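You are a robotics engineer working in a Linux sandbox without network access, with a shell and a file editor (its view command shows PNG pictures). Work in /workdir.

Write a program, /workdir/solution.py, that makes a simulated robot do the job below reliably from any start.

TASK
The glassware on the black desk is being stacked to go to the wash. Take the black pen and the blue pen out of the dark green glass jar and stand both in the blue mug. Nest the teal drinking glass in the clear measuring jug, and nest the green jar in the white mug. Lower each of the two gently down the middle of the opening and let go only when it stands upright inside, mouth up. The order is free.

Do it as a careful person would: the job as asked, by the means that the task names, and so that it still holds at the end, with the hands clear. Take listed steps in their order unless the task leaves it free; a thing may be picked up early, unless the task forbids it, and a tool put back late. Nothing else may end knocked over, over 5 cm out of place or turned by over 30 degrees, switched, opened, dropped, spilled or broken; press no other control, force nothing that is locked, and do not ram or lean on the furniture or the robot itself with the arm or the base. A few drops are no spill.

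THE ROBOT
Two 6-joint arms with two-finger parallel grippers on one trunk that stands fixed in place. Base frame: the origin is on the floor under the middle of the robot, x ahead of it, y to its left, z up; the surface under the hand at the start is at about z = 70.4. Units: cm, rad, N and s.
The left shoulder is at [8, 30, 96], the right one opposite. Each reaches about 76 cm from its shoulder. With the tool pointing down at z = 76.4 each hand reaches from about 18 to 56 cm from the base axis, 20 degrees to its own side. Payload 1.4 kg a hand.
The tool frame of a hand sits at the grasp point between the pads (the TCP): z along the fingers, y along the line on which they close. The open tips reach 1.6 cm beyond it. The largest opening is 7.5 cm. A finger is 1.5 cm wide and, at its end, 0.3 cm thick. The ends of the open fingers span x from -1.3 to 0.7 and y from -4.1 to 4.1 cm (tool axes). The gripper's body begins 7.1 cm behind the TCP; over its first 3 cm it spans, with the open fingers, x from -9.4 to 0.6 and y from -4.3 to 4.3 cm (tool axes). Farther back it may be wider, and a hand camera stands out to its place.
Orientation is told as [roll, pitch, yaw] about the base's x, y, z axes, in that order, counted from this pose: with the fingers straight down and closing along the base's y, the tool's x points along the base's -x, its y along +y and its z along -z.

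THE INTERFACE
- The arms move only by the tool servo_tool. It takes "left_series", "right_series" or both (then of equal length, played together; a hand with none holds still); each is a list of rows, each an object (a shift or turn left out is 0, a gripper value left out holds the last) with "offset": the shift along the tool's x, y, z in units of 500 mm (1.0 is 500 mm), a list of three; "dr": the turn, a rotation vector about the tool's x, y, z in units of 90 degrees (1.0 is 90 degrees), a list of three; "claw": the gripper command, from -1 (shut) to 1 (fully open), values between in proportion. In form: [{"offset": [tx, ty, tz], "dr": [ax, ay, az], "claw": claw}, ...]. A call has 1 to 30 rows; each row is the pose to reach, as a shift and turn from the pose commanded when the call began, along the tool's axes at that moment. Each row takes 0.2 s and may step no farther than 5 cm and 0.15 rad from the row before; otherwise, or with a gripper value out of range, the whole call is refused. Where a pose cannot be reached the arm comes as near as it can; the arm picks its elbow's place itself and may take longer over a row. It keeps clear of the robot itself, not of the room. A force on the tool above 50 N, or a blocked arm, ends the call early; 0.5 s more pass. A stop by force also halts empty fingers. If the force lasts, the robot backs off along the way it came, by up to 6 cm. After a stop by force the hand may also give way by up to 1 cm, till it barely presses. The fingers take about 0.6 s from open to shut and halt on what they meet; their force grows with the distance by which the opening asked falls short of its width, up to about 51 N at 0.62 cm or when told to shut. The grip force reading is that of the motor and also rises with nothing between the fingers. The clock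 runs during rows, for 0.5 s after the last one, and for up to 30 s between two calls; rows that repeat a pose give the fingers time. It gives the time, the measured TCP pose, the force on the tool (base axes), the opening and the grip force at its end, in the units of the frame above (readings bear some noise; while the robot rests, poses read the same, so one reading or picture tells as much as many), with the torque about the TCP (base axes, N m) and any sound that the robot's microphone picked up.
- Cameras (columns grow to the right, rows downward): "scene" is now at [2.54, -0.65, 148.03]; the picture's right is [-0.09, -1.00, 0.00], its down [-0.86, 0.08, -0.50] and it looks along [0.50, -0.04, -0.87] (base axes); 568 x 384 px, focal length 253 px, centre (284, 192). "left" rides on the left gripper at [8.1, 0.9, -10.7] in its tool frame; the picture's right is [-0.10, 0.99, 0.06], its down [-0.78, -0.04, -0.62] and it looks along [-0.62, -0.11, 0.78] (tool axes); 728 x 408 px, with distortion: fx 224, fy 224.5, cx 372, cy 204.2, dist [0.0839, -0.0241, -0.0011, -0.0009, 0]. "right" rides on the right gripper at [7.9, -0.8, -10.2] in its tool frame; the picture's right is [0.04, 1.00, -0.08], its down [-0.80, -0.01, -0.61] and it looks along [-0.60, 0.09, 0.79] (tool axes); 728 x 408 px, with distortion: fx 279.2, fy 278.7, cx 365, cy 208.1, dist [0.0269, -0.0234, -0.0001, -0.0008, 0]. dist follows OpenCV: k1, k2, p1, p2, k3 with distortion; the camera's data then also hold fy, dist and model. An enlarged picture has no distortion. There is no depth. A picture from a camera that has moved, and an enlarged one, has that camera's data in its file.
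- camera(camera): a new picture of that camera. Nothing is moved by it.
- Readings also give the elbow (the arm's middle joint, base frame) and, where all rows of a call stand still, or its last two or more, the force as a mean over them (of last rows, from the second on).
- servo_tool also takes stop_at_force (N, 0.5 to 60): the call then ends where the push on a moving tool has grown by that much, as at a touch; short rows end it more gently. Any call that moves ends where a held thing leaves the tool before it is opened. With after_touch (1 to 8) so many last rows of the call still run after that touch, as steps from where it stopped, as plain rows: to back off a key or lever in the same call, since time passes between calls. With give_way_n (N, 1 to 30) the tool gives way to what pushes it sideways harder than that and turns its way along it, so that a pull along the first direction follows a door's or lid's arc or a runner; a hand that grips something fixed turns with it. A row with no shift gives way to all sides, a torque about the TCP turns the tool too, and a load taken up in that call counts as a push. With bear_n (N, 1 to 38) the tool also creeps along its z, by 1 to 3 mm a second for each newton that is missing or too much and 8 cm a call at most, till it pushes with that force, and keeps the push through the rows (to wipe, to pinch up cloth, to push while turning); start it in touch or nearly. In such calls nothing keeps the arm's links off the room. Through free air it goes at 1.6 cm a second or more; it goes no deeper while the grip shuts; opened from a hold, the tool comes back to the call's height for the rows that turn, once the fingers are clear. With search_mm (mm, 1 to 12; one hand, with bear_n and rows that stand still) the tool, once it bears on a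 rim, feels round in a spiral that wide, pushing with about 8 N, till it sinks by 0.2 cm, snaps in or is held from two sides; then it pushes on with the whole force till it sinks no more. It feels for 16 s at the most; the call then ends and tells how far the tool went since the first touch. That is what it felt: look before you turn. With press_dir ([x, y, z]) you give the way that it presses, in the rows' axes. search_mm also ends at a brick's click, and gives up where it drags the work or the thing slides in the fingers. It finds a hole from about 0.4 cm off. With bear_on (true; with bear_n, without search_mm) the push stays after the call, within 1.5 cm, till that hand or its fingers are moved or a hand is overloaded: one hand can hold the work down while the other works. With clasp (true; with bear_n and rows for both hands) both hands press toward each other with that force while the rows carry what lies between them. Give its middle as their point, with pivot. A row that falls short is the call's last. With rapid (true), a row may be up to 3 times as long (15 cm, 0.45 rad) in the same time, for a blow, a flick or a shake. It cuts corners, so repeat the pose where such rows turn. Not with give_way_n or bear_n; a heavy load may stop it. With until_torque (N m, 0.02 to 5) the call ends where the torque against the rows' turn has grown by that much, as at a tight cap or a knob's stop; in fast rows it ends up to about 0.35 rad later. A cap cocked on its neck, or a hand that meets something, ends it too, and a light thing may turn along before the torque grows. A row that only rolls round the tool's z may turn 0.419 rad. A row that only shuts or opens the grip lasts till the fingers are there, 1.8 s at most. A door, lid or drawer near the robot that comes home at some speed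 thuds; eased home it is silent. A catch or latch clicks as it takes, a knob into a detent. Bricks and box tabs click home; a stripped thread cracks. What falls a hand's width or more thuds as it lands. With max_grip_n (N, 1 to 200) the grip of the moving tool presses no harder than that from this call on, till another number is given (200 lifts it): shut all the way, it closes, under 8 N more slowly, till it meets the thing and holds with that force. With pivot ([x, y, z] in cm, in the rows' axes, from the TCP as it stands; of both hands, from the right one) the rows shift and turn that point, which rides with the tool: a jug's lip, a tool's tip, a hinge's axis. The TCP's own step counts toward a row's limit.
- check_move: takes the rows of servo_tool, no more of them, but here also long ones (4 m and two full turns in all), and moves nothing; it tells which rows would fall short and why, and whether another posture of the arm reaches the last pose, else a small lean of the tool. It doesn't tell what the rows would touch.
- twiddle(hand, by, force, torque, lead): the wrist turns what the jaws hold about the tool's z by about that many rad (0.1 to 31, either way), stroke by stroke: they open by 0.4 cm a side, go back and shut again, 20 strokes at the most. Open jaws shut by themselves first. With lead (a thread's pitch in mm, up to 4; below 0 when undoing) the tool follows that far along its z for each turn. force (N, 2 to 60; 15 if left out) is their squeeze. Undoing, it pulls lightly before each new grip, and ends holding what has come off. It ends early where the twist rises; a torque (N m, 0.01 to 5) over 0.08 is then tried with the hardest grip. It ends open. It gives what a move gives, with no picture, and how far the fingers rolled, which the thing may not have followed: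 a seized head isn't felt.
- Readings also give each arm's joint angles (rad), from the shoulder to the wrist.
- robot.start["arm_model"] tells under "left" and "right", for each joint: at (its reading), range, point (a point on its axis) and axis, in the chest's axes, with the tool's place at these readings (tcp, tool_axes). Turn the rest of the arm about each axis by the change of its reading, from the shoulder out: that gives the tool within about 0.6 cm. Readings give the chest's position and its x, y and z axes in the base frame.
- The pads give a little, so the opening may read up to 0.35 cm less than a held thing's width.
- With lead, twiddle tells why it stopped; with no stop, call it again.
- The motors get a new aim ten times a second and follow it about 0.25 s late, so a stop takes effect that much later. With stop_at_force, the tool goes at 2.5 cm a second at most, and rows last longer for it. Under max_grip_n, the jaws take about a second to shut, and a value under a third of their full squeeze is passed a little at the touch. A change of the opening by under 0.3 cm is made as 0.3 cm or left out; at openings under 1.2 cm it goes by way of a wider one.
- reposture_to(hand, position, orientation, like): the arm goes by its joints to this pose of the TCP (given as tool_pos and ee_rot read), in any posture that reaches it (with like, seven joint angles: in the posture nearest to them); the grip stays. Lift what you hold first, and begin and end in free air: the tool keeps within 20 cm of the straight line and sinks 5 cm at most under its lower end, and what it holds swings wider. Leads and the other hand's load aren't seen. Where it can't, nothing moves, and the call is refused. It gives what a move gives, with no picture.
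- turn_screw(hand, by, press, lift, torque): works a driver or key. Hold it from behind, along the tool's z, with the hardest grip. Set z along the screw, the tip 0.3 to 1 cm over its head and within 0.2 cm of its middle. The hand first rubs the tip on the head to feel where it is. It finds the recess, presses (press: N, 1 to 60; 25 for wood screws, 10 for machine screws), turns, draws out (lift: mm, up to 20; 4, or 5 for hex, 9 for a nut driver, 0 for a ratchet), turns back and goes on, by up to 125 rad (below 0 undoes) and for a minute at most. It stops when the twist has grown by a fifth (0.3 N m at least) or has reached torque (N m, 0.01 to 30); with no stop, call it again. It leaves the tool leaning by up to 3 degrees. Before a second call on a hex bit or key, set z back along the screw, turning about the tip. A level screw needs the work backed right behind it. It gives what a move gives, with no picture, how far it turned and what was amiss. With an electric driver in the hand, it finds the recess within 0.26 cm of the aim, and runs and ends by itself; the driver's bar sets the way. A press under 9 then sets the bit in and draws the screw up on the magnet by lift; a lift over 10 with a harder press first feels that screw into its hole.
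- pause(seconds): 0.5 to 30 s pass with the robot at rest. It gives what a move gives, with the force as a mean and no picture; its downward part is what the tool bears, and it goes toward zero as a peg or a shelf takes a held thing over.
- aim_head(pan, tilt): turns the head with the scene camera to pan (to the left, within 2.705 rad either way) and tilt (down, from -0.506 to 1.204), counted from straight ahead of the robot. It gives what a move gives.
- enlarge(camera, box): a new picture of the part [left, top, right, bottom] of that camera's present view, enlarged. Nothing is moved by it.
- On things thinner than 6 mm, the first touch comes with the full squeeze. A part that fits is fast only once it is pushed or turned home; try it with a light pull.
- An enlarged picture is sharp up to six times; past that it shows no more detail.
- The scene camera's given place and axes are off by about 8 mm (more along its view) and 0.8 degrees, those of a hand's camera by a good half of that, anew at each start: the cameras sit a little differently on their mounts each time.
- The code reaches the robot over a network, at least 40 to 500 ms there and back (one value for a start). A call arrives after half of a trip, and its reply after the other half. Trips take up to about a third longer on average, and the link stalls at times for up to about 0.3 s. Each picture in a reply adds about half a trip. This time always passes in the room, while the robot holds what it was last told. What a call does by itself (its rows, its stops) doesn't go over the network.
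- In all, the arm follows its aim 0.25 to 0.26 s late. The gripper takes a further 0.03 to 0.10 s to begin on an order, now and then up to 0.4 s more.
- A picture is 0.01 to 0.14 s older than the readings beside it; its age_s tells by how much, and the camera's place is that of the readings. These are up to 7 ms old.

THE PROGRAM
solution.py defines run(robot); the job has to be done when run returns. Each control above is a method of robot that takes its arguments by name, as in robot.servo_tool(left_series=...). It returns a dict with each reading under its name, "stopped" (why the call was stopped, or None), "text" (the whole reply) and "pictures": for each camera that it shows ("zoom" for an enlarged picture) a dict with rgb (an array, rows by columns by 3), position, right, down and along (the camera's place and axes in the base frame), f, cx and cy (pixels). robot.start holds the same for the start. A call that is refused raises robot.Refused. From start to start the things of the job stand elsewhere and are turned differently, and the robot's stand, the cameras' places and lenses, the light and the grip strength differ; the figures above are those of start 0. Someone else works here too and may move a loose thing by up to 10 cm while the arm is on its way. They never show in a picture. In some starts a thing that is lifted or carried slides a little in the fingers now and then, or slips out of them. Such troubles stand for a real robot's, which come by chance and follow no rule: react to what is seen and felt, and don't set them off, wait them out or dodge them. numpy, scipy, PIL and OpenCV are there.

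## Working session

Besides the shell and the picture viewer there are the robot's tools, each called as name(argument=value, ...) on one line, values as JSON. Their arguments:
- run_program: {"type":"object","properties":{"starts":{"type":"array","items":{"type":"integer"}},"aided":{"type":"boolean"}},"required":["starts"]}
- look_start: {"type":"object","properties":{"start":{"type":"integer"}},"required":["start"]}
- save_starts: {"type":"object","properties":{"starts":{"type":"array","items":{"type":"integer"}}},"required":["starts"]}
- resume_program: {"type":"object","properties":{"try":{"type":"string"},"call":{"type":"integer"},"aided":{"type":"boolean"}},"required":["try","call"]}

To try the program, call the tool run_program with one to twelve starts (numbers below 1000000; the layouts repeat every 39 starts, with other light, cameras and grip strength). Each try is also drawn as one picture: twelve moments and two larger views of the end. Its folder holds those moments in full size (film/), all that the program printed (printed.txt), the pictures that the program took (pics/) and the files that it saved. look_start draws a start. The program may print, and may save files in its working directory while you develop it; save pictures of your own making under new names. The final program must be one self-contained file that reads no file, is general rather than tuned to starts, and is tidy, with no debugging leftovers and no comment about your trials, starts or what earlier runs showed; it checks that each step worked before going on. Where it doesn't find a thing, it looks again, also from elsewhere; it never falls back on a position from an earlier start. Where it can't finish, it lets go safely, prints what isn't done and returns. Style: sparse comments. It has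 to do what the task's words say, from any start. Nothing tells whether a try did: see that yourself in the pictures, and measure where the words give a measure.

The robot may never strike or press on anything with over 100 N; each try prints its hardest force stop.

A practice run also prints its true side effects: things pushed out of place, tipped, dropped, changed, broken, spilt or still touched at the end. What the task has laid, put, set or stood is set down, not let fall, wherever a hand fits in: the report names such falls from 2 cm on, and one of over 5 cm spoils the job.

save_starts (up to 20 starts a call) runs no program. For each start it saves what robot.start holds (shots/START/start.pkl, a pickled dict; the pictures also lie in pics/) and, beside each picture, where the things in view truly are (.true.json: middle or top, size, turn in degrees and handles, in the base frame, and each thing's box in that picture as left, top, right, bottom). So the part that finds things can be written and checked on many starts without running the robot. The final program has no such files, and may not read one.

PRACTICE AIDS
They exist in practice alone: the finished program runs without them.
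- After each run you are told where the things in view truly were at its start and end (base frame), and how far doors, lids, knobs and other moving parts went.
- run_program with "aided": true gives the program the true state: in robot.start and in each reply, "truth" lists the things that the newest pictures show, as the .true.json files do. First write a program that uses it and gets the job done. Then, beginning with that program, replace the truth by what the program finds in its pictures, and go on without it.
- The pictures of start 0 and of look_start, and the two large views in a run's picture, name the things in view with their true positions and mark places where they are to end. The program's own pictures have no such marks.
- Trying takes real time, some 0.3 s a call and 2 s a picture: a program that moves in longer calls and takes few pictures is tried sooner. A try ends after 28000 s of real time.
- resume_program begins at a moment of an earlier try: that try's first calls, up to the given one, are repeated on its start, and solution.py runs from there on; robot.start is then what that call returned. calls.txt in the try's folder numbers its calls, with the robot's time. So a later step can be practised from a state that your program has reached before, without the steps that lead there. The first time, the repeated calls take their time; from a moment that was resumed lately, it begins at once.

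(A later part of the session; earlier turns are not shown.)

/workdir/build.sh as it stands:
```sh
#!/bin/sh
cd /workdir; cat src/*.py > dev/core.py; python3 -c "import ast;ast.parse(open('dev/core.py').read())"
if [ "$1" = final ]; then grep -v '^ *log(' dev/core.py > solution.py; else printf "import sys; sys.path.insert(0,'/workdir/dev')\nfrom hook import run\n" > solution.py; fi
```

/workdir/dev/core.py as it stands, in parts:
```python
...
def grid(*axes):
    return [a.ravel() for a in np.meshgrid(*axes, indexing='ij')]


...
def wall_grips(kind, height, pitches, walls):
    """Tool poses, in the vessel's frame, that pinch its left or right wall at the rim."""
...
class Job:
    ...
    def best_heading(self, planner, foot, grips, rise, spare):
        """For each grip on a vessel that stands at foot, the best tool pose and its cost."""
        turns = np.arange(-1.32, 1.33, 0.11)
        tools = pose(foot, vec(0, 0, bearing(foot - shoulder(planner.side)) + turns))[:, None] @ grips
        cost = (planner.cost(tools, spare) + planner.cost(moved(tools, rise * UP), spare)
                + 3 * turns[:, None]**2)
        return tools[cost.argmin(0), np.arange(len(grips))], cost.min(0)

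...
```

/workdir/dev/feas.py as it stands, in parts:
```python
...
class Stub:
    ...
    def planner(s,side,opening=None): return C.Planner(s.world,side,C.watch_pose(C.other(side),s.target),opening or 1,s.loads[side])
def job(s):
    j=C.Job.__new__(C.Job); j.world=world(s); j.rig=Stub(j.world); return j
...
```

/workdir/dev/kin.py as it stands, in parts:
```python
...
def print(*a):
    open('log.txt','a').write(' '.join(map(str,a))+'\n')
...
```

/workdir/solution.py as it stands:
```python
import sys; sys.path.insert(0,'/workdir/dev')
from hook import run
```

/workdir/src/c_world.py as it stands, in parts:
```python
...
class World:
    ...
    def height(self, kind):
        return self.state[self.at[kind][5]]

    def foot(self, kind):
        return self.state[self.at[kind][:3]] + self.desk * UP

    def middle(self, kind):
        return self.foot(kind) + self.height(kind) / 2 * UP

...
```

```bash
cd /workdir && cat src/g_job.py; cat dev/hook.py dev/hook2.py; cat dev/feas2.py; cat dev/ed.py
```

```text
# --------------------------------------------------------------------------------------- job

WALL_OPENING, PEN_OPENING = 4.0, 2.5
PEN_GRIP = np.array([-0.15, 0, 0.85])  # where a pen crosses the fingers, in the tool's frame


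def wall_grips(kind, height, pitches, walls):
    """Tool poses, in the vessel's frame, that pinch its left or right wall at the rim."""
    shape = SHAPES[kind]
    outer, inner = shape.mouth * height, (shape.mouth - shape.wall) * height
    depths = np.arange(2.5, 0.2, -0.05)[:, None]
    backs = depths * np.tan(pitches)
    fronts = 1.3 * np.cos(pitches) + ((depths - 1.3 * np.sin(pitches)) * np.tan(0.75 - pitches)).clip(0)
    deepest = (backs + fronts < 1.45 * inner).argmax(0), np.arange(len(pitches))
    back, front, depth = backs[deepest], fronts[deepest], depths[deepest[0], 0]
    middle = (outer + np.sqrt(inner**2 - (back + front)**2 / 4)) / 2
    return (pose(vec(0, walls * middle, height), vec(-walls * (shape.mouth - shape.foot), 0, 0))
            @ tool_pose(vec((back - front) / 2, 0, -depth), 0, pitches) @ pose((-0.5, 0, -1.6)))


def vessel_balls(kind, frame):
    """Balls that cover a vessel, given its scaled pose."""
    radius = SHAPES[kind].mouth * norm(frame[:3, 2])
    return np.c_[apply(frame, vec(0, 0, [0.15, 0.5, 0.85])), np.full(3, radius)]


def pen_clearance(tools, opening, pens, radius):
    """Cost of the fingers coming near these pens."""
    balls = finger_balls(opening)
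    gaps = [(segment_gap(apply(tools, balls[:, :3]), pen) - balls[:, 3]).min(-1) - radius for pen in pens]
    return sum(25 * (1 - gap / 0.7).clip(0)**2 for gap in gaps)


class Job:
    def __init__(self, robot):
        self.rig = Rig(robot)
        self.world = self.rig.world

    def best_heading(self, planner, foot, grips, rise, spare):
        """For each grip on a vessel that stands at foot, the best tool pose and its cost."""
        turns = np.arange(-1.32, 1.33, 0.11)
        tools = pose(foot, vec(0, 0, bearing(foot - shoulder(planner.side)) + turns))[:, None] @ grips
        cost = (planner.cost(tools, spare) + planner.cost(moved(tools, rise * UP), spare)
                + 3 * turns[:, None]**2)
        return tools[cost.argmin(0), np.arange(len(grips))], cost.min(0)

    def pick_vessel(self, kind, target):
        rig, world, options = self.rig, self.world, []
        pitches, walls = grid(np.arange(0.1, 1.41, 0.05), (1, -1))
        grips = wall_grips(kind, world.height(kind), pitches, walls)
        for side in SIDES:
            planner = rig.planner(side, WALL_OPENING)
            tools, cost = self.best_heading(planner, world.foot(kind), grips, 4.5, [kind])
            cost += 25 * (pitches - 0.4)**2 + self.best_heading(
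                planner, world.seat(target), grips, world.height(target) + 2, [kind, target])[1]
            options.append((cost.min(), side, tools[cost.argmin()]))
            log('plan', kind, side, cost.min().round(1), pitches[cost.argmin()].round(2), walls[cost.argmin()])
        cost, side, tool = min(options, key=lambda option: option[0])
        if cost > IMPOSSIBLE:
            raise Setback('the %s is out of reach' % NAMES[kind])
        foot = world.foot(kind)
        rig.asked[side] = WALL_OPENING
        rig.travel(side, moved(tool, 4.5 * UP), [kind])
        rig.settle(side, moved(tool, 4.5 * UP), 0.3)
        if rig.inspect([kind], 0.3)[1] or norm(world.foot(kind) - foot) > 1.5:
            raise Setback('the %s has been moved' % NAMES[kind])
        tool = moved(tool, world.foot(kind) - foot)
        rig.settle(side, moved(tool, 3.5 * UP), 0.15)
        if rig.descend(side, tool) > 0.7:
            raise Setback('the fingers met the rim of the ' + NAMES[kind])
        rig.settle(side, tool)
        rig.grip(side, 0, max_grip_n=200)
        rig.grip(side, 0)
        if not 0.08 < rig.opening(side) < 1.5:
            raise Setback('the fingers missed the ' + NAMES[kind])
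        world.take(kind, side, rig.tool(side))
        rig.loads[side] = vessel_balls(kind, inv(rig.tool(side)) @ world.frame(kind, rig.tools))
        rig.rise(side, 3.5)
        if rig.inspect([kind], 0.3)[1]:
            raise Setback('the %s did not come along' % NAMES[kind])
        return side

    def lower_vessel(self, side, kind, target):
        rig, world = self.rig, self.world

        def upright_at(rise):
            """The tool pose that holds the vessel upright, this far over the target's floor."""
            tool, vessel = rig.tool(side), world.vessel(kind, rig.tools)
            log('held', vessel[:3, 3] - world.seat(target), np.degrees(leaning(vessel[:3, 2])), world.state[world.at[kind]], rig.opening(side))
            return (pose(world.seat(target) + rise * UP)
                    @ inv(pose(vessel[:3, 3], leaning(vessel[:3, 2]))) @ tool)

        depth = (world.mouth(target) - world.seat(target))[2]
        tool = upright_at(0)
        grip = inv(pose(world.seat(target), (0, 0, bearing(tool[:3, 1]) - np.pi / 2))) @ tool
        tools, _ = self.best_heading(rig.planner(side), world.seat(target), grip[None], depth + 3, [target])
        rig.travel(side, moved(tools[0], (depth + 3) * UP), [target])
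        rig.watch(world.mouth(target), [other(side)])
        for rise, slack in ((depth + 2, 0.3), (depth + 0.8, 0.1), (1.0, 0.05)):
            if rig.inspect([kind, target], slack)[1]:
                raise Setback('lost sight of the %s or the %s' % (NAMES[kind], NAMES[target]))
            rig.settle(side, upright_at(max(rise, depth + 0.8)))
        rig.descend(side, upright_at(1.0))
        rig.inspect([kind, target], 0.1)
        rig.descend(side, upright_at(-0.7), 0.5)
        upright_at(0)
        foot = world.vessel(kind, rig.tools)[:3, 3]
        rig.grip(side, rig.opening(side) + 1.1)
        rig.loads[side] = None
        world.leave(kind, vec(foot[0], foot[1], world.seat(target)[2]))
        rig.rise(side, 6.5)

    def nest(self, kind, target):
        rig, world = self.rig, self.world
        rig.watch((world.middle(kind) + world.middle(target)) / 2)
        rig.locate(target)
        rig.locate(kind)
        self.lower_vessel(self.pick_vessel(kind, target), kind, target)
        rig.watch(world.middle(target))
        if rig.inspect([kind, target])[1]:
            raise Setback('the %s is not in the %s' % (NAMES[kind], NAMES[target]))

    def find_pens(self, views, kind):
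        world = self.world
        for name in PENS:
            if world.homes[name] == kind:
                world.pens.pop(name, None)
        for name in PENS:
            if world.homes[name] == kind:
                world.pens[name], merit = world.standing_pen(views, name, kind)

    def mates(self, name, kind):
        world = self.world
        return [ends for mate, ends in world.pens.items() if mate != name and world.homes[mate] == kind]

    def pen_grasp(self, side, name):
        """The best tool poses to take a standing pen and to end its pull, after their cost."""
        world, planner = self.world, self.rig.planner(side, PEN_OPENING)
        kind, (foot, top) = world.homes[name], world.pens[name]
        axis, mouth = unit(top - foot), world.mouth(kind)
        turns, pitches, downs, tips = grid(np.arange(-1.2, 1.21, 0.12), np.arange(0.2, 1.5, 0.08),
                                           (1.1, 1.5, 1.9), (0, 0.13, 0.26))
        headings = bearing(top - shoulder(side)) + turns
        tools = (pose(top - downs[:, None] * axis, leaning(axis)) @ tool_pose((0, 0, 0), headings, pitches)
                 @ pose(-PEN_GRIP))
        crossing = foot + axis * (mouth[2] - foot[2]) / axis[2]
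        outs = pose((crossing + mouth) / 2 + 2 * UP, tips[:, None] * level(headings - np.pi / 2)) @ pose(-foot) @ tools
        balls = finger_balls(PEN_OPENING)
        centres = apply(tools, balls[:, :3]) - mouth
        rim = (np.hypot(norm(centres[..., :2], axis=-1) - world.bores(kind)[1], centres[..., 2].clip(0))
               - balls[:, 3]).min(-1)
        cost = (planner.cost(np.array([tools, moved(tools, 4.5 * axis), outs]), [kind]).sum(0) + 3 * turns**2 + 20 * tips
                + 10 * (pitches - 0.5)**2 - 10 * downs + 25 * (1 - rim / 0.8).clip(0)**2
                + sum(pen_clearance(tools, opening, self.mates(name, kind), world.pen_size()[1])
                      for opening in (0.5, PEN_OPENING)))
        best = cost.argmin()
        log('plan', name, side, cost[best].round(1), np.array([turns[best], pitches[best], downs[best], tips[best], rim[best]]))
        return cost[best], tools[best], outs[best]

    def pick_pen(self, names):
        rig, world = self.rig, self.world
        (cost, tool, out), side, name = min(
            ((self.pen_grasp(side, name), side, name) for side in SIDES for name in names),
            key=lambda option: option[0][0])
        if cost > IMPOSSIBLE - 20:
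            raise Setback('the %s is out of reach' % name)
        kind, planned = world.homes[name], world.pens[name]
        lift = 4.5 * unit(planned[1] - planned[0])
        rig.asked[side] = PEN_OPENING
        rig.travel(side, moved(tool, lift), [kind])
        rig.settle(side, moved(tool, lift), 0.3)
        views, missing = rig.inspect([kind], 0.3)
        if missing:
            raise Setback('the %s has been moved' % NAMES[kind])
        self.find_pens(views, kind)
        shift = world.pens[name][1] - planned[1]
        if norm(shift) > 1:
            raise Setback('the %s has moved' % name)
        tool, out = moved(tool, shift), moved(out, shift)
        rig.settle(side, moved(tool, lift))
        if rig.descend(side, tool) > 0.7:
            raise Setback('the fingers met something over the ' + name)
        rig.settle(side, tool)
        rig.grip(side, 0, max_grip_n=25)
        rig.grip(side, 0)
        if not 0.35 < rig.opening(side) < 1.45:
            raise Setback('the fingers missed the ' + name)
        grip = apply(inv(rig.tool(side)), world.pens.pop(name)) * (1, 0, 1)
        world.homes[name] = side
        rig.loads[side] = np.c_[apply(np.eye(4), along(grip, 8)), np.ones(8)]
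        for stage in between(tool, out, (0.2, 0.45, 0.7, 1)):
            rig.nudge(side, stage, pace=1.0)
        return side, name, grip

    def pen_stand(self, side, name, grip):
        """The best tool pose that stands the held pen in the mug, leaning toward its rim."""
        world, planner = self.world, self.rig.planner(side, PEN_OPENING)
        seat, (length, radius) = world.seat('blue'), world.pen_size()
        depth = world.mouth('blue')[2] - seat[2]
        turns, ways, outs = grid(np.arange(-1.2, 1.21, 0.12), np.arange(16) * np.pi / 8, (1.6,))
        down = grip[0] - grip[1]
        tools = tool_pose(seat + outs[:, None] * level(ways), bearing(seat - shoulder(side)) + turns,
                          np.arctan2(down[0], down[2])) @ pose(-grip[0])
        mates = self.mates(name, 'blue')
        cost = (planner.cost(tools, ['blue']) + planner.cost(moved(tools, (depth + 3) * UP), ['blue'])
                + 3 * turns**2 - 6 * outs + pen_clearance(tools, PEN_OPENING, mates, radius))
        for mate in mates:
            swept = np.concatenate([apply(tools, along(grip, 12)) + rise * UP for rise in (0, 4, 8, 12)], 1)
            cost += 40 * (1 - segment_gap(swept, mate).min(1) / 2.5).clip(0)**2
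        log('stand', cost.min().round(1), turns[cost.argmin()].round(2), ways[cost.argmin()].round(2), outs[cost.argmin()])
        return tools[cost.argmin()]

    def stand_pen(self, side, name, grip):
        rig, world = self.rig, self.world
        rise = world.mouth('blue') - world.seat('blue') + 3 * UP
        rig.travel(side, moved(self.pen_stand(side, name, grip), rise + 5 * bool(self.mates(name, 'blue')) * UP), ['blue'])
        rig.watch(world.mouth('blue'), [other(side)])
        views, missing = rig.inspect(['blue'], 0.3, apply(rig.tool(side), grip))
        if missing:
            raise Setback('the blue mug has been moved')
        self.find_pens(views, 'blue')
        ends, merit = world.held_pen(views, name, rig.tool(side), grip)
        log('held pen', merit, (apply(inv(rig.tool(side)), ends) - grip).ravel(), rig.opening(side))
        tool = self.pen_stand(side, name, grip)
        rig.settle(side, moved(tool, rise), 0.2)
        rig.descend(side, moved(tool, 0.8 * UP), 2.5)
        rig.descend(side, moved(tool, -0.2 * UP), 0.6)
        rig.grip(side, PEN_OPENING)
        rig.loads[side], world.homes[name] = None, 'blue'
        rig.nudge(side, moved(rig.tool(side), 5 * tool[:3, :3] @ unit(grip[1] - grip[0])))
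        rig.watch(world.mouth('blue'))
        self.find_pens(rig.locate('blue'), 'blue')

    def move_pens(self):
        rig, world = self.rig, self.world
        while 'jar' in world.homes.values():
            rig.watch(world.mouth('jar'))
            self.find_pens(rig.locate('jar'), 'jar')
            self.stand_pen(*self.pick_pen([name for name in PENS if world.homes[name] == 'jar']))

    def attempt(self, step, *things):
        for _ in range(3):
            try:
                return step(*things)
            except Setback as trouble:
                print(trouble)
                if any(load is not None for load in self.rig.loads.values()):
                    raise
                for side in SIDES:
                    if self.rig.asked[side] == 0:
                        self.rig.grip(side, self.rig.opening(side) + 1.5)
                        self.rig.nudge(side, moved(self.rig.tool(side), 5 * UP))


def run(robot):
    job = Job(robot)
    job.rig.survey()
    job.attempt(job.nest, 'glass', 'jug')
    job.attempt(job.move_pens)
    job.attempt(job.nest, 'jar', 'white')
"""Development wrapper: logs the program's steps and saves annotated views."""
import sys,time,pickle,traceback,numpy as np,cv2,os,copy
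sys.path.insert(0,'/workdir/dev')
import core as C
np.set_printoptions(precision=2,suppress=True,linewidth=200)
LOG=[]; N=[0]; CALLS=[]; RIG=[]
def log(*a): LOG.append(' '.join(map(str,a))); open('log.txt','a').write(LOG[-1]+'\n')
def draw(w,v):
    im=np.clip(255*(v.image[...,::-1]/255)**.7,0,255).astype(np.uint8).copy()
    im[v.covered>.5]//=np.array([1,1,2],np.uint8)
    for k in v.frames:
        t=w.trace(v,k)
        if len(t.part):
            d,c=v.edges(t,5)
            for u,g in zip(t.pixels,(c>0)&(abs(d)<1.3*np.hypot(.8,.07*t.scale))): cv2.circle(im,tuple((u+.5).astype(int)),1,(0,255,0) if g else (0,0,255),-1)
    return im
def wrap(cls,name,after):
    if not hasattr(cls,name): return
    f=getattr(cls,name)
    def g(*a,**k):
        t=time.process_time(); r=f(*a,**k); after(r,time.process_time()-t,*a,**k); return r
    setattr(cls,name,g)
def vinit(r,t,v,*a): v.id=len(CALLS)
wrap(C.View,'__init__',vinit)
def obs(r,t,w,v,kinds=None):
    os.makedirs('v',exist_ok=True); cv2.imwrite(f'v/{v.id:03d}.jpg',draw(w,v))
    log(f'  obs #{v.id}',v.camera,f'f{v.focal:.0f}',' '.join(f'{k}:{s:.2f}/{n}' for k,(s,n) in v.matches.items()),f'desk {w.desk:.2f}',*([np.round(w.state[w.at[v.camera,'rest']]/w.RESIDUAL,1)] if v.camera!='scene' else []),f'{t:.1f}s')
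wrap(C.World,'observe',obs)
wrap(C.World,'candidates',lambda r,t,w,v,k:log(f'  cand #{v.id}',k,np.round(r,1).tolist()[:3],f'{t:.1f}s'))
wrap(C.World,'adopt',lambda r,t,w,v,k,p:log('  adopt',k,r))
wrap(C.World,'fit_mount',lambda r,t,w,s,v:log('  mount',s,w.mounts[s]))
def state(w): return ' '.join(f'{k}{np.r_[w.foot(k),w.height(k)]}' for k in w.known)
def syn(r,t,w,v):
    log('SYNTH',r and (w.synth[:3,3],C.turn_of(w.synth)[2].round(2)),f'{t:.1f}s',state(w))
wrap(C.World,'fit_synth',syn)
wrap(C.Planner,'route',lambda r,t,p,a,b,*x,**k:log('  route',p.side,a[:3,3].round(0),*[x[:3,3].round(0) for x in r],'head %.2f pitch %.2f'%(C.bearing(b[:3,1])-np.pi/2,np.arccos(-b[2,2])),f'{t:.1f}s'))
wrap(C.Rig,'settle',lambda r,t,g,s,goal,*a:log(f'  settled #{len(CALLS)}',s,C.difference(g.tool(s),goal)[0],np.degrees(C.difference(g.tool(s),goal)[1]).round(1),'F',g.reading[s+'_wrist_force']))
wrap(C.Rig,'grip',lambda r,t,g,s,o,**k:log(f'  grip #{len(CALLS)}',s,round(o,2),'->',g.opening(s),g.reading[s+'_grip_force']))
wrap(C.Rig,'__init__',lambda r,t,g,*a:RIG.append(g))
C.print=lambda *a:log(f'>> #{len(CALLS)}',*a); C.log=lambda *a:log(f' . #{len(CALLS)}',*a)
if os.path.exists('/workdir/dev/hook2.py'): exec(open('/workdir/dev/hook2.py').read())
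class Proxy:
    def __init__(s,r): s.r=r; s.start=r.start; s.Refused=r.Refused
    def __getattr__(s,n):
        def f(**k):
            r=getattr(s.r,n)(**k); c=dict(r); c['pictures']={a:dict(p,rgb=cv2.imencode('.png',p['rgb'])[1]) for a,p in r.get('pictures',{}).items()}; CALLS.append((n,k,c))
            if r.get('stopped'): log(f'!! #{len(CALLS)} stopped',r['stopped'])
            for l in r['text'].split('\n'):
                if 'sound' in l or 'heard' in l: log(f'!! #{len(CALLS)}',l)
            return r
        return f
def run(robot):
    t=time.time()
    try: C.run(Proxy(robot))
    except Exception: log(traceback.format_exc()); print(traceback.format_exc()[-200:])
    if RIG: log('END',state(RIG[0].world),f'real {time.time()-t:.0f}s')
    print('\n'.join(l[:150] for l in LOG if l[:2] in('>>','!!'))[-700:])
    pickle.dump((robot.start,CALLS),open('calls.pkl','wb'))
def fp(r,t,w,views,name,*a):
    e,m=r; ims=[]
    for v in views:
        im=np.clip(255*(v.image[...,::-1]/255)**.7,0,255).astype(np.uint8).copy()
        for u in v.project(C.along(e,22)): cv2.circle(im,tuple((u+.5).clip(-99,9999).astype(int)),1,(0,0,255),-1)
        ims.append(cv2.resize(im,(im.shape[1]*384//im.shape[0],384)))
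    cv2.imwrite(f'v/p{views[0].id:03d}_{name[:4]}.jpg',np.hstack(ims))
    log(f'  pen #{views[0].id}',name,f'{m:.2f}',e.ravel(),'lean %.0f'%np.degrees(np.arccos(C.unit(e[1]-e[0])[2])),[(round(float(a[0]),1),int(b[0])) for a,b in (v.pen_evidence(name,e[None],w.pen_size()[1]) for v in views)],f'{t:.1f}s')
wrap(C.World,'fit_pen',fp)
from feas import *
for s in range(39):
    try: j=job(s); w=j.world; assert len(w.known)==5
    except Exception as e: continue
    j.rig.target=w.middle('jar'); w.homes=dict.fromkeys(C.PENS,'blue'); line=f"{s:2d} h{w.height('jar'):.1f} {C.apply(C.inv(w.synth),[w.foot('jar'),w.foot('blue')])[:,:2].ravel()//(w.desk/77.6)} {w.foot('jar').round(0)}"
    pitches,walls=C.grid(np.arange(0.1,1.51,0.05),(1,-1)); g=C.wall_grips('jar',w.height('jar'),pitches,walls)
    for side in C.SIDES:
        a=j.best_heading(j.rig.planner(side,3.2),w.foot('jar'),g,3,['jar'])[1]
        line+=f' | {side[0]} '+' '.join('%.2f'%pitches[a<t].min() if (a<t).any() else ' -  ' for t in(150,40,15))
    print(line)
def sub(path,old,new,count=1):
    p='/workdir/src/'+path if '/' not in path else path
    s=open(p).read()
    assert s.count(old)>=1, ('missing',old[:60])
    assert count!=1 or s.count(old)==1, ('many',old[:60])
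    open(p,'w').write(s.replace(old,new))
def cut(path,start,end,new):
    p='/workdir/src/'+path if '/' not in path else path
    s=open(p).read(); assert s.count(start)==1,('start',start,s.count(start))
    i=s.index(start); j=len(s) if end is None else s.index(end,i+1)
    open(p,'w').write(s[:i]+new+s[j:])
```

```bash
cd /workdir && cat dev/feas.py; cat dev/off.py; cat dev/ev.py; cat dev/lg.sh; cat dev/tt.py; ls; ls tries 2>/dev/null | head -50; df -h . | tail -1
```

```text
import sys,numpy as np,time
import core as C
from cal import named
from sv import kframe
np.set_printoptions(precision=2,suppress=True,linewidth=200)
OUT=[]
C.log=lambda *a:OUT.append(a)
def world(s):
    w=C.World(); N=named(s); w.state[w.at['desk']]=N[0][1][2]
    for k,p,h in N: w.put(k,[p[0],p[1],0,0,0,h],[0]*6); w.known.append(k)
    K,yaw=kframe(s); w.synth=C.pose((K[0],K[1],w.desk),(0,0,yaw))
    feet=np.array([w.foot(k) for k in w.known])
    return w
class Stub:
    def __init__(s,w): s.world=w; s.loads=dict(left=None,right=None)
    def planner(s,side,opening=None): return C.Planner(s.world,side,C.watch_pose(C.other(side),s.target),opening or 1,s.loads[side])
def job(s):
    j=C.Job.__new__(C.Job); j.world=world(s); j.rig=Stub(j.world); return j
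if __name__=='__main__':
  for s in range(39):
    try: j=job(s); w=j.world; assert len(w.known)==5
    except Exception as e: print(s,'no truth'); continue
    line=f'{s:2d}'
    for kind,target in(('glass','jug'),('jar','white')):
        j.rig.target=w.middle(target); best=[]; w.homes=dict.fromkeys(C.PENS,'blue' if kind=='jar' else 'jar')
        pitches,walls=C.grid(np.arange(0.1,1.41,0.05),(1,-1)); g=C.wall_grips(kind,w.height(kind),pitches,walls)
        for side in C.SIDES:
            p=j.rig.planner(side,3.2); a=j.best_heading(p,w.foot(kind),g,4.5,[kind])[1]; b=j.best_heading(p,w.seat(target),g,w.height(target)+2,[kind,target])[1]
            i=(a+b+25*(pitches-.4)**2).argmin(); best.append((a[i]+b[i],side[0],pitches[i],a[i],b[i]))
        line+=' | %s %s p%.2f %3.0f %3.0f'%(kind,*min(best)[1:])
    w.homes=dict.fromkeys(C.PENS,'jar'); L,r=w.pen_size(); f=w.seat('jar'); w.pens={'blue pen':np.array([f,f+L*C.UP])+(0.5,1.3,0),'black pen':np.array([f,f+L*C.UP])-(0.5,1.3,0)}
    j.rig.target=w.mouth('jar'); OUT.clear(); t=time.time()
    (c,tool,out),side=min(((j.pen_grasp(side,'blue pen'),side) for side in C.SIDES),key=lambda o:o[0][0])
    line+=f' | pen {side[0]} {c:.0f} {[o[4] for o in OUT if o[2]==side][0]}'
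    grip=C.apply(C.inv(tool),w.pens.pop('blue pen')); j.pen_stand(side,'blue pen',grip)
    print(line,'put',OUT[-1][1],f'{time.time()-t:.1f}s')
import sys,pickle,numpy as np,cv2
sys.path.insert(0,'/workdir/dev')
import core as C
from tr import truth
np.set_printoptions(precision=2,suppress=True,linewidth=200)
def load(run):
    start,calls=pickle.load(open(f'/workdir/runs/{run}/calls.pkl','rb'))
    reading=start; views=[]
    for i,(n,k,r) in enumerate(calls):
        if 'left_tool_pos' in r: reading=r
        for a,p in r.get('pictures',{}).items():
            v=C.View(k['camera'],dict(p,rgb=cv2.imdecode(p['rgb'],1)),reading); v.id=i+1; v.raw=cv2.imdecode(p['rgb'],1); views.append(v)
    return start,calls,views
class End(BaseException): pass
class Replay:
    class Refused(Exception): pass
    def __init__(s,run,until=10**9):
        s.start,s.calls=pickle.load(open(f'/workdir/runs/{run}/calls.pkl','rb')); s.i=0; s.until=until
    def __getattr__(s,n):
        def f(**k):
            if s.i>=min(len(s.calls),s.until) or s.calls[s.i][0]!=n: raise End(s.i)
            r=dict(s.calls[s.i][2]); s.i+=1
            r['pictures']={a:dict(p,rgb=cv2.imdecode(p['rgb'],1)) for a,p in r['pictures'].items()}
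            return r
        return f
from off import *
C.log=lambda *a:None
for run in ['013_start2','013_start8','013_start33']:
    rig=C.Rig(Replay(run))
    try: rig.survey()
    except End as e: print('end',e)
    w=rig.world; V=[v for v in pickle.load(open(f'ba_{run}.pkl','rb'))['views'] if v['n']>=22]
    E=np.array([w.true_tool(v['side'],v['tool'])@C.pose(-w.mounts[v['side']])@C.inv(v['tool'])@v['told'] for v in V]); B=np.array([v['true'] for v in V])
    pts=np.array([[0,0,0],[20,0,40],[-20,0,40],[0,15,40.]]); a,b=C.apply(B[:8],pts).reshape(-1,3),C.apply(E[:8],pts).reshape(-1,3)
    R=C.Rotation.align_vectors(b-b.mean(0),a-a.mean(0))[0].as_matrix(); G=np.eye(4); G[:3,:3]=R; G[:3,3]=b.mean(0)-R@a.mean(0)
    d,t=C.difference(E,G@B); reach=np.array([C.norm(v['tool'][:3,3]-C.shoulder(v['side'])) for v in V])
    for s in C.SIDES:
        m=(np.array([v['side'] for v in V])==s)&(reach>55); print(run,s,d[m].mean(0),d[m].std(0),np.degrees(t[m]).mean(0),np.degrees(t[m]).std(0))
#!/bin/sh
# lg.sh run from to
awk -v a=$2 -v b=$3 '{ if (match($0,/#[0-9]+/)) n=substr($0,RSTART+1,RLENGTH-1)+0; if (n>=a && n<=b) print }' /workdir/runs/$1/log.txt | sed 's/ desk / d/; s/ [0-9.]*s$//; s/  */ /g; s/\[ /[/g; s/ \]/]/g; s/0\.\([0-9]\)\([0-9]\)\//.\1\2\//g' | cut -c1-${4:-190}
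from off import *
run,name,a,b=sys.argv[1],sys.argv[2],int(sys.argv[3]),int(sys.argv[4])
start,calls=pickle.load(open(f'/workdir/runs/{run}/calls.pkl','rb')); last=None
for i in range(a-1,min(b,len(calls))):
    n,k,r=calls[i]
    t=[(x['centre'],x.get('tilt'),x.get('foot_top_z',[0])[0]) for x in r.get('truth',[]) if x['name'] in name.split(',')]
    if t!=last: print(i+1,str(t).replace(',',''))
    last=t
build.sh
dev
mont.py
pics
runs
shots
solution.py
src
start0
tab.py
tab.txt
v
/dev/vda        252G  2.4G   79G   3% /
```

```bash
cd /workdir && sh build.sh && cd dev && time python3 feas2.py
```

```text
 0 h11.2 [ 25. -15.  12. -28.] [71.  6. 70.] | l 0.95 0.95 1.00 | r  -    -    -  
 1 h12.3 [ 27. -13.   3. -17.] [74. 38. 76.] | l 1.00 1.00 1.05 | r  -    -    -  
 2 h11.1 [ 17. -27.   2. -20.] [59.  9. 68.] | l 0.35 0.35 0.35 | r 0.75 0.75 0.80
 3 h11.2 [ 24. -12.   8. -25.] [66. 25. 71.] | l 0.50 0.55 0.60 | r  -    -    -  
 4 h12.1 [ 20. -34.   9. -20.] [67.  1. 80.] | l 0.95 1.00 1.05 | r 1.00 1.00 1.05
 5 h11.7 [ 29. -20.  10. -27.] [62.  8. 69.] | l 0.45 0.45 0.50 | r 0.85 0.85  -  
 6 h13.5 [ 30. -24.  11. -25.] [79. 24. 78.] | l 1.25 1.30 1.35 | r  -    -    -  
 7 h12.8 [ 28. -16.  10. -25.] [73. 21. 78.] | l 0.95 0.95 1.00 | r  -    -    -  
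 8 h12.3 [ 20. -34.   4. -19.] [70.  2. 78.] | l 1.05 1.05 1.15 | r 1.15 1.15 1.20
10 h13.8 [ 28. -16.  17. -22.] [75. 20. 79.] | l 1.10 1.10  -   | r  -    -    -  
12 h12.0 [ 19. -16.   2. -25.] [64. 18. 70.] | l 0.45 0.45 0.50 | r  -    -    -  
13 h12.8 [ 17. -14.  17. -29.] [63. 14. 76.] | l 0.55 0.55 0.60 | r 1.15 1.15 1.20
14 h11.2 [ 34. -18.   6. -20.] [77. 22. 70.] | l 1.05 1.10 1.10 | r  -    -    -  
15 h11.4 [ 25. -15.   8. -15.] [64. 14. 69.] | l 0.75 0.90 1.10 | r 1.15 1.15 1.20
16 h12.0 [ 17. -13.   6. -24.] [44. 69. 78.] | l 0.35 0.35 0.40 | r  -    -    -  
18 h12.2 [ 13. -17.  -3. -14.] [64. 17. 77.] | l 0.55 0.55 0.70 | r 1.30 1.30  -  
22 h12.0 [ 31. -21.   8. -21.] [63.  7. 68.] | l 0.55 0.55 0.60 | r 0.85 0.90  -  
23 h10.6 [ 25. -24.  10. -18.] [60. 10. 69.] | l 0.35 0.35 0.40 | r 0.80 0.85  -  
24 h11.7 [ 23. -26.  10. -22.] [67. 17. 69.] | l 0.75 0.75  -   | r  -    -    -  
25 h12.2 [ 29. -21.  14. -18.] [70. 15. 78.] | l  -    -    -   | r  -    -    -  
26 h11.8 [ 30. -24.  14. -16.] [54. 58. 71.] | l 0.25 0.25 0.30 | r  -    -    -  
27 h12.9 [ 30. -21.  12. -27.] [73.  9. 80.] | l 1.05 1.05 1.10 | r  -    -    -  
28 h11.6 [ 26. -12.  11. -18.] [62. 16. 70.] | l 0.40 0.40  -   | r 1.10 1.10 1.20
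29 h12.6 [ 24. -19.  10. -21.] [71.  2. 72.] | l 1.05 1.10  -   | r 1.15 1.20  -  
31 h10.8 [ 23. -23.   6. -14.] [64.  7. 70.] | l 0.60 0.60 0.65 | r 0.90 0.90 0.90
32 h13.3 [ 22. -18.   8. -25.] [74. 16. 75.] | l 1.00 1.05 1.05 | r  -    -    -  
33 h11.3 [ 29. -22.  11. -23.] [72. 11. 70.] | l 0.90 0.95  -   | r  -    -    -  
34 h12.7 [ 21. -15.   9. -19.] [70.  9. 76.] | l  -    -    -   | r 1.40  -    -  
35 h10.8 [ 28. -17.   9. -25.] [49. 59. 71.] | l 0.10 0.10 0.15 | r  -    -    -  
36 h12.9 [ 28. -25.   8. -19.] [72.  2. 79.] | l 1.20 1.25 1.30 | r 1.30 1.35  -  
37 h12.1 [ 35. -20.   6. -18.] [74. 12. 77.] | l 1.05 1.05 1.05 | r  -    -    -  
38 h10.7 [ 26. -17.  11. -17.] [74. 19. 70.] | l  -    -    -   | r  -    -    -  /workdir/dev/core.py:1175: RuntimeWarning: invalid value encountered in sqrt
  middle = (outer + np.sqrt(inner**2 - (back + front)**2 / 4)) / 2

real	0m3.583s
user	0m3.200s
sys	0m0.531s
```

```bash
cd /workdir/dev && cat > feas3.py <<'EOF'
from feas import *
for s in [25,34,38,10,24,28,29,33,15,6,36]:
    j=job(s); w=j.world
    j.rig.target=w.middle('jar'); 
    pitches,walls=C.grid(np.arange(0.1,1.41,0.05),(1,-1)); g=C.wall_grips('jar',w.height('jar'),pitches,walls)
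    line=f"{s:2d} jar {w.foot('jar').round(0)} blue {w.foot('blue').round(0)} white {w.foot('white').round(0)}"
    for homes in ('blue','x'):
        w.homes=dict.fromkeys(C.PENS,homes)
        for side in C.SIDES:
            a=j.best_heading(j.rig.planner(side,3.2),w.foot('jar'),g,3,['jar'])[1]
            line+=f' | {side[0]} '+' '.join('%.2f'%pitches[a<t].min() if (a<t).any() else ' -  ' for t in(150,40,15))
    print(line)
EOF
python3 feas3.py
```

```text
25 jar [70. 15. 78.] blue [56. 16. 78.] white [32. 14. 78.] | l  -    -    -   | r  -    -    -   | l 0.85 0.85 0.85 | r  -    -    -  
34 jar [70.  9. 76.] blue [58.  6. 76.] white [41.  8. 76.] | l  -    -    -   | r 1.40  -    -   | l 0.90 0.90 0.95 | r 1.35 1.40  -  
38 jar [74. 19. 70.] blue [61. 18. 70.] white [46. 20. 70.] | l  -    -    -   | r  -    -    -   | l 0.95 0.95  -   | r  -    -    -  
10 jar [75. 20. 79.] blue [64. 13. 79.] white [37. 12. 79.] | l 1.10 1.10  -   | r  -    -    -   | l 1.10 1.10  -   | r  -    -    -  
24 jar [67. 17. 69.] blue [55. 19. 69.] white [39. 24. 69.] | l 0.75 0.75  -   | r  -    -    -   | l 0.60 0.60 0.70 | r  -    -    -  
28 jar [62. 16. 70.] blue [47. 12. 70.] white [30. 13. 70.] | l 0.40 0.40  -   | r 1.10 1.10 1.20 | l 0.40 0.40 0.45 | r 1.10 1.10 1.15
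29 jar [71.  2. 72.] blue [57.  1. 72.] white [42.  2. 72.] | l 1.05 1.10  -   | r 1.15 1.20  -   | l 1.00 1.05  -   | r 1.10 1.15 1.25
33 jar [72. 11. 70.] blue [56.  9. 70.] white [43. 10. 70.] | l 0.90 0.95  -   | r  -    -    -   | l 0.90 0.95 0.95 | r  -    -    -  
15 jar [64. 14. 69.] blue [49. 13. 69.] white [37.  3. 69.] | l 0.75 0.90 1.10 | r 1.15 1.15 1.20 | l 0.50 0.50 0.55 | r 1.15 1.15 1.20
 6 jar [79. 24. 78.] blue [59. 22. 78.] white [40. 24. 78.] | l 1.25 1.30 1.35 | r  -    -    -   | l 1.25 1.25 1.35 | r  -    -    -  
36 jar [72.  2. 79.] blue [51.  9. 79.] white [38.  6. 79.] | l 1.20 1.25 1.30 | r 1.30 1.35  -   | l 1.20 1.20 1.30 | r 1.30 1.35  -  
```

look_start(start=25)

```text
clock: 0.0
left_tool_pos: [38.71, 22.26, 88.48]
left_ee_rot: [-0.004, 0.002, -0.002]
left_wrist_force: [-0.1, 0.0, -0.3]
left_wrist_torque: [0.02, -0.03, 0.01]
left_grip_width: 7.5
left_grip_force: 0.1
left_joint angles: [0.204, 0.461, 0.0, 1.637, 1.045, 1.566, 0.202]
left_elbow: [19.5, 27.21, 119.6]
right_tool_pos: [39.83, -30.17, 88.43]
right_ee_rot: [0.003, -0.005, 0.0]
right_wrist_force: [0.9, -0.1, -0.6]
right_wrist_torque: [0.01, -0.03, -0.01]
right_grip_width: 7.5
right_grip_force: 0.0
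right_joint angles: [-0.005, 0.468, 0.0, 1.628, 1.04, 1.567, -0.005]
right_elbow: [19.9, -30.09, 119.59]
chest position: [-0.01, 0.0, 96.0]
chest axes: [[1.0, 0.0, 0.0], [0.0, 1.0, 0.0], [0.0, 0.0, 1.0]]
head pan, tilt: [-0.199, 0.976]
pictures: runs/014_start25/pics/000_scene.png, runs/014_start25/pics/000_right.png, runs/014_start25/pics/000_left.png
```

View /workdir/runs/014_start25/pics/000_scene.png

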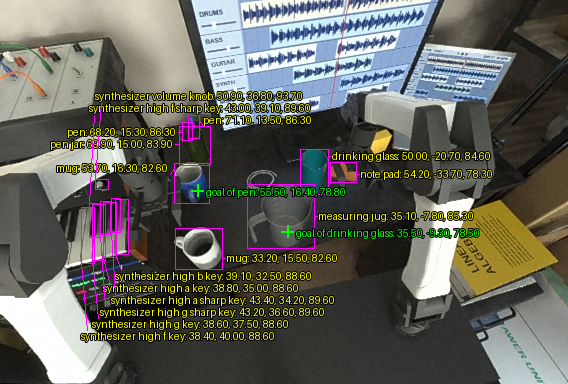

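```bash
cd /workdir; ls runs/012_start0 runs/012_start0/film; cat dev/mont.py
```

```text
runs/012_start0:
calls.pkl
calls.txt
film
film.png
log.txt
pics
printed.txt
solution.py
v

runs/012_start0/film:
00_0s.png
01_20s.png
02_41s.png
03_64s.png
04_89s.png
05_112s.png
06_133s.png
07_167s.png
08_215s.png
09_270s.png
10_340s.png
11_417s.png
import cv2,numpy as np,sys
def mont(ims,cols,out='/workdir/v/m.png',size=None,labels=None):
    ims=[cv2.imread(i) if isinstance(i,str) else i.copy() for i in ims]
    if size: ims=[cv2.resize(i,(int(i.shape[1]*min(size[0]/i.shape[1],size[1]/i.shape[0])),int(i.shape[0]*min(size[0]/i.shape[1],size[1]/i.shape[0]))),interpolation=cv2.INTER_AREA) for i in ims]
    h=max(i.shape[0] for i in ims); w=max(i.shape[1] for i in ims)
    rows=(len(ims)+cols-1)//cols
    M=np.zeros((rows*h,cols*w,3),np.uint8)
    for k,i in enumerate(ims):
        if i.ndim==2: i=np.dstack([i]*3)
        i=np.ascontiguousarray(i)
        if labels: cv2.putText(i,str(labels[k]),(3,14),0,0.45,(0,255,255),1)
        M[k//cols*h:k//cols*h+i.shape[0],k%cols*w:k%cols*w+i.shape[1]]=i
    cv2.imwrite(out,M)
if __name__=='__main__':
    w=int(sys.argv[2])
    mont(sys.argv[3:],int(sys.argv[1]),size=(w,w) if w else None,labels=[a.split('/')[-1][:-4] for a in sys.argv[3:]])
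```

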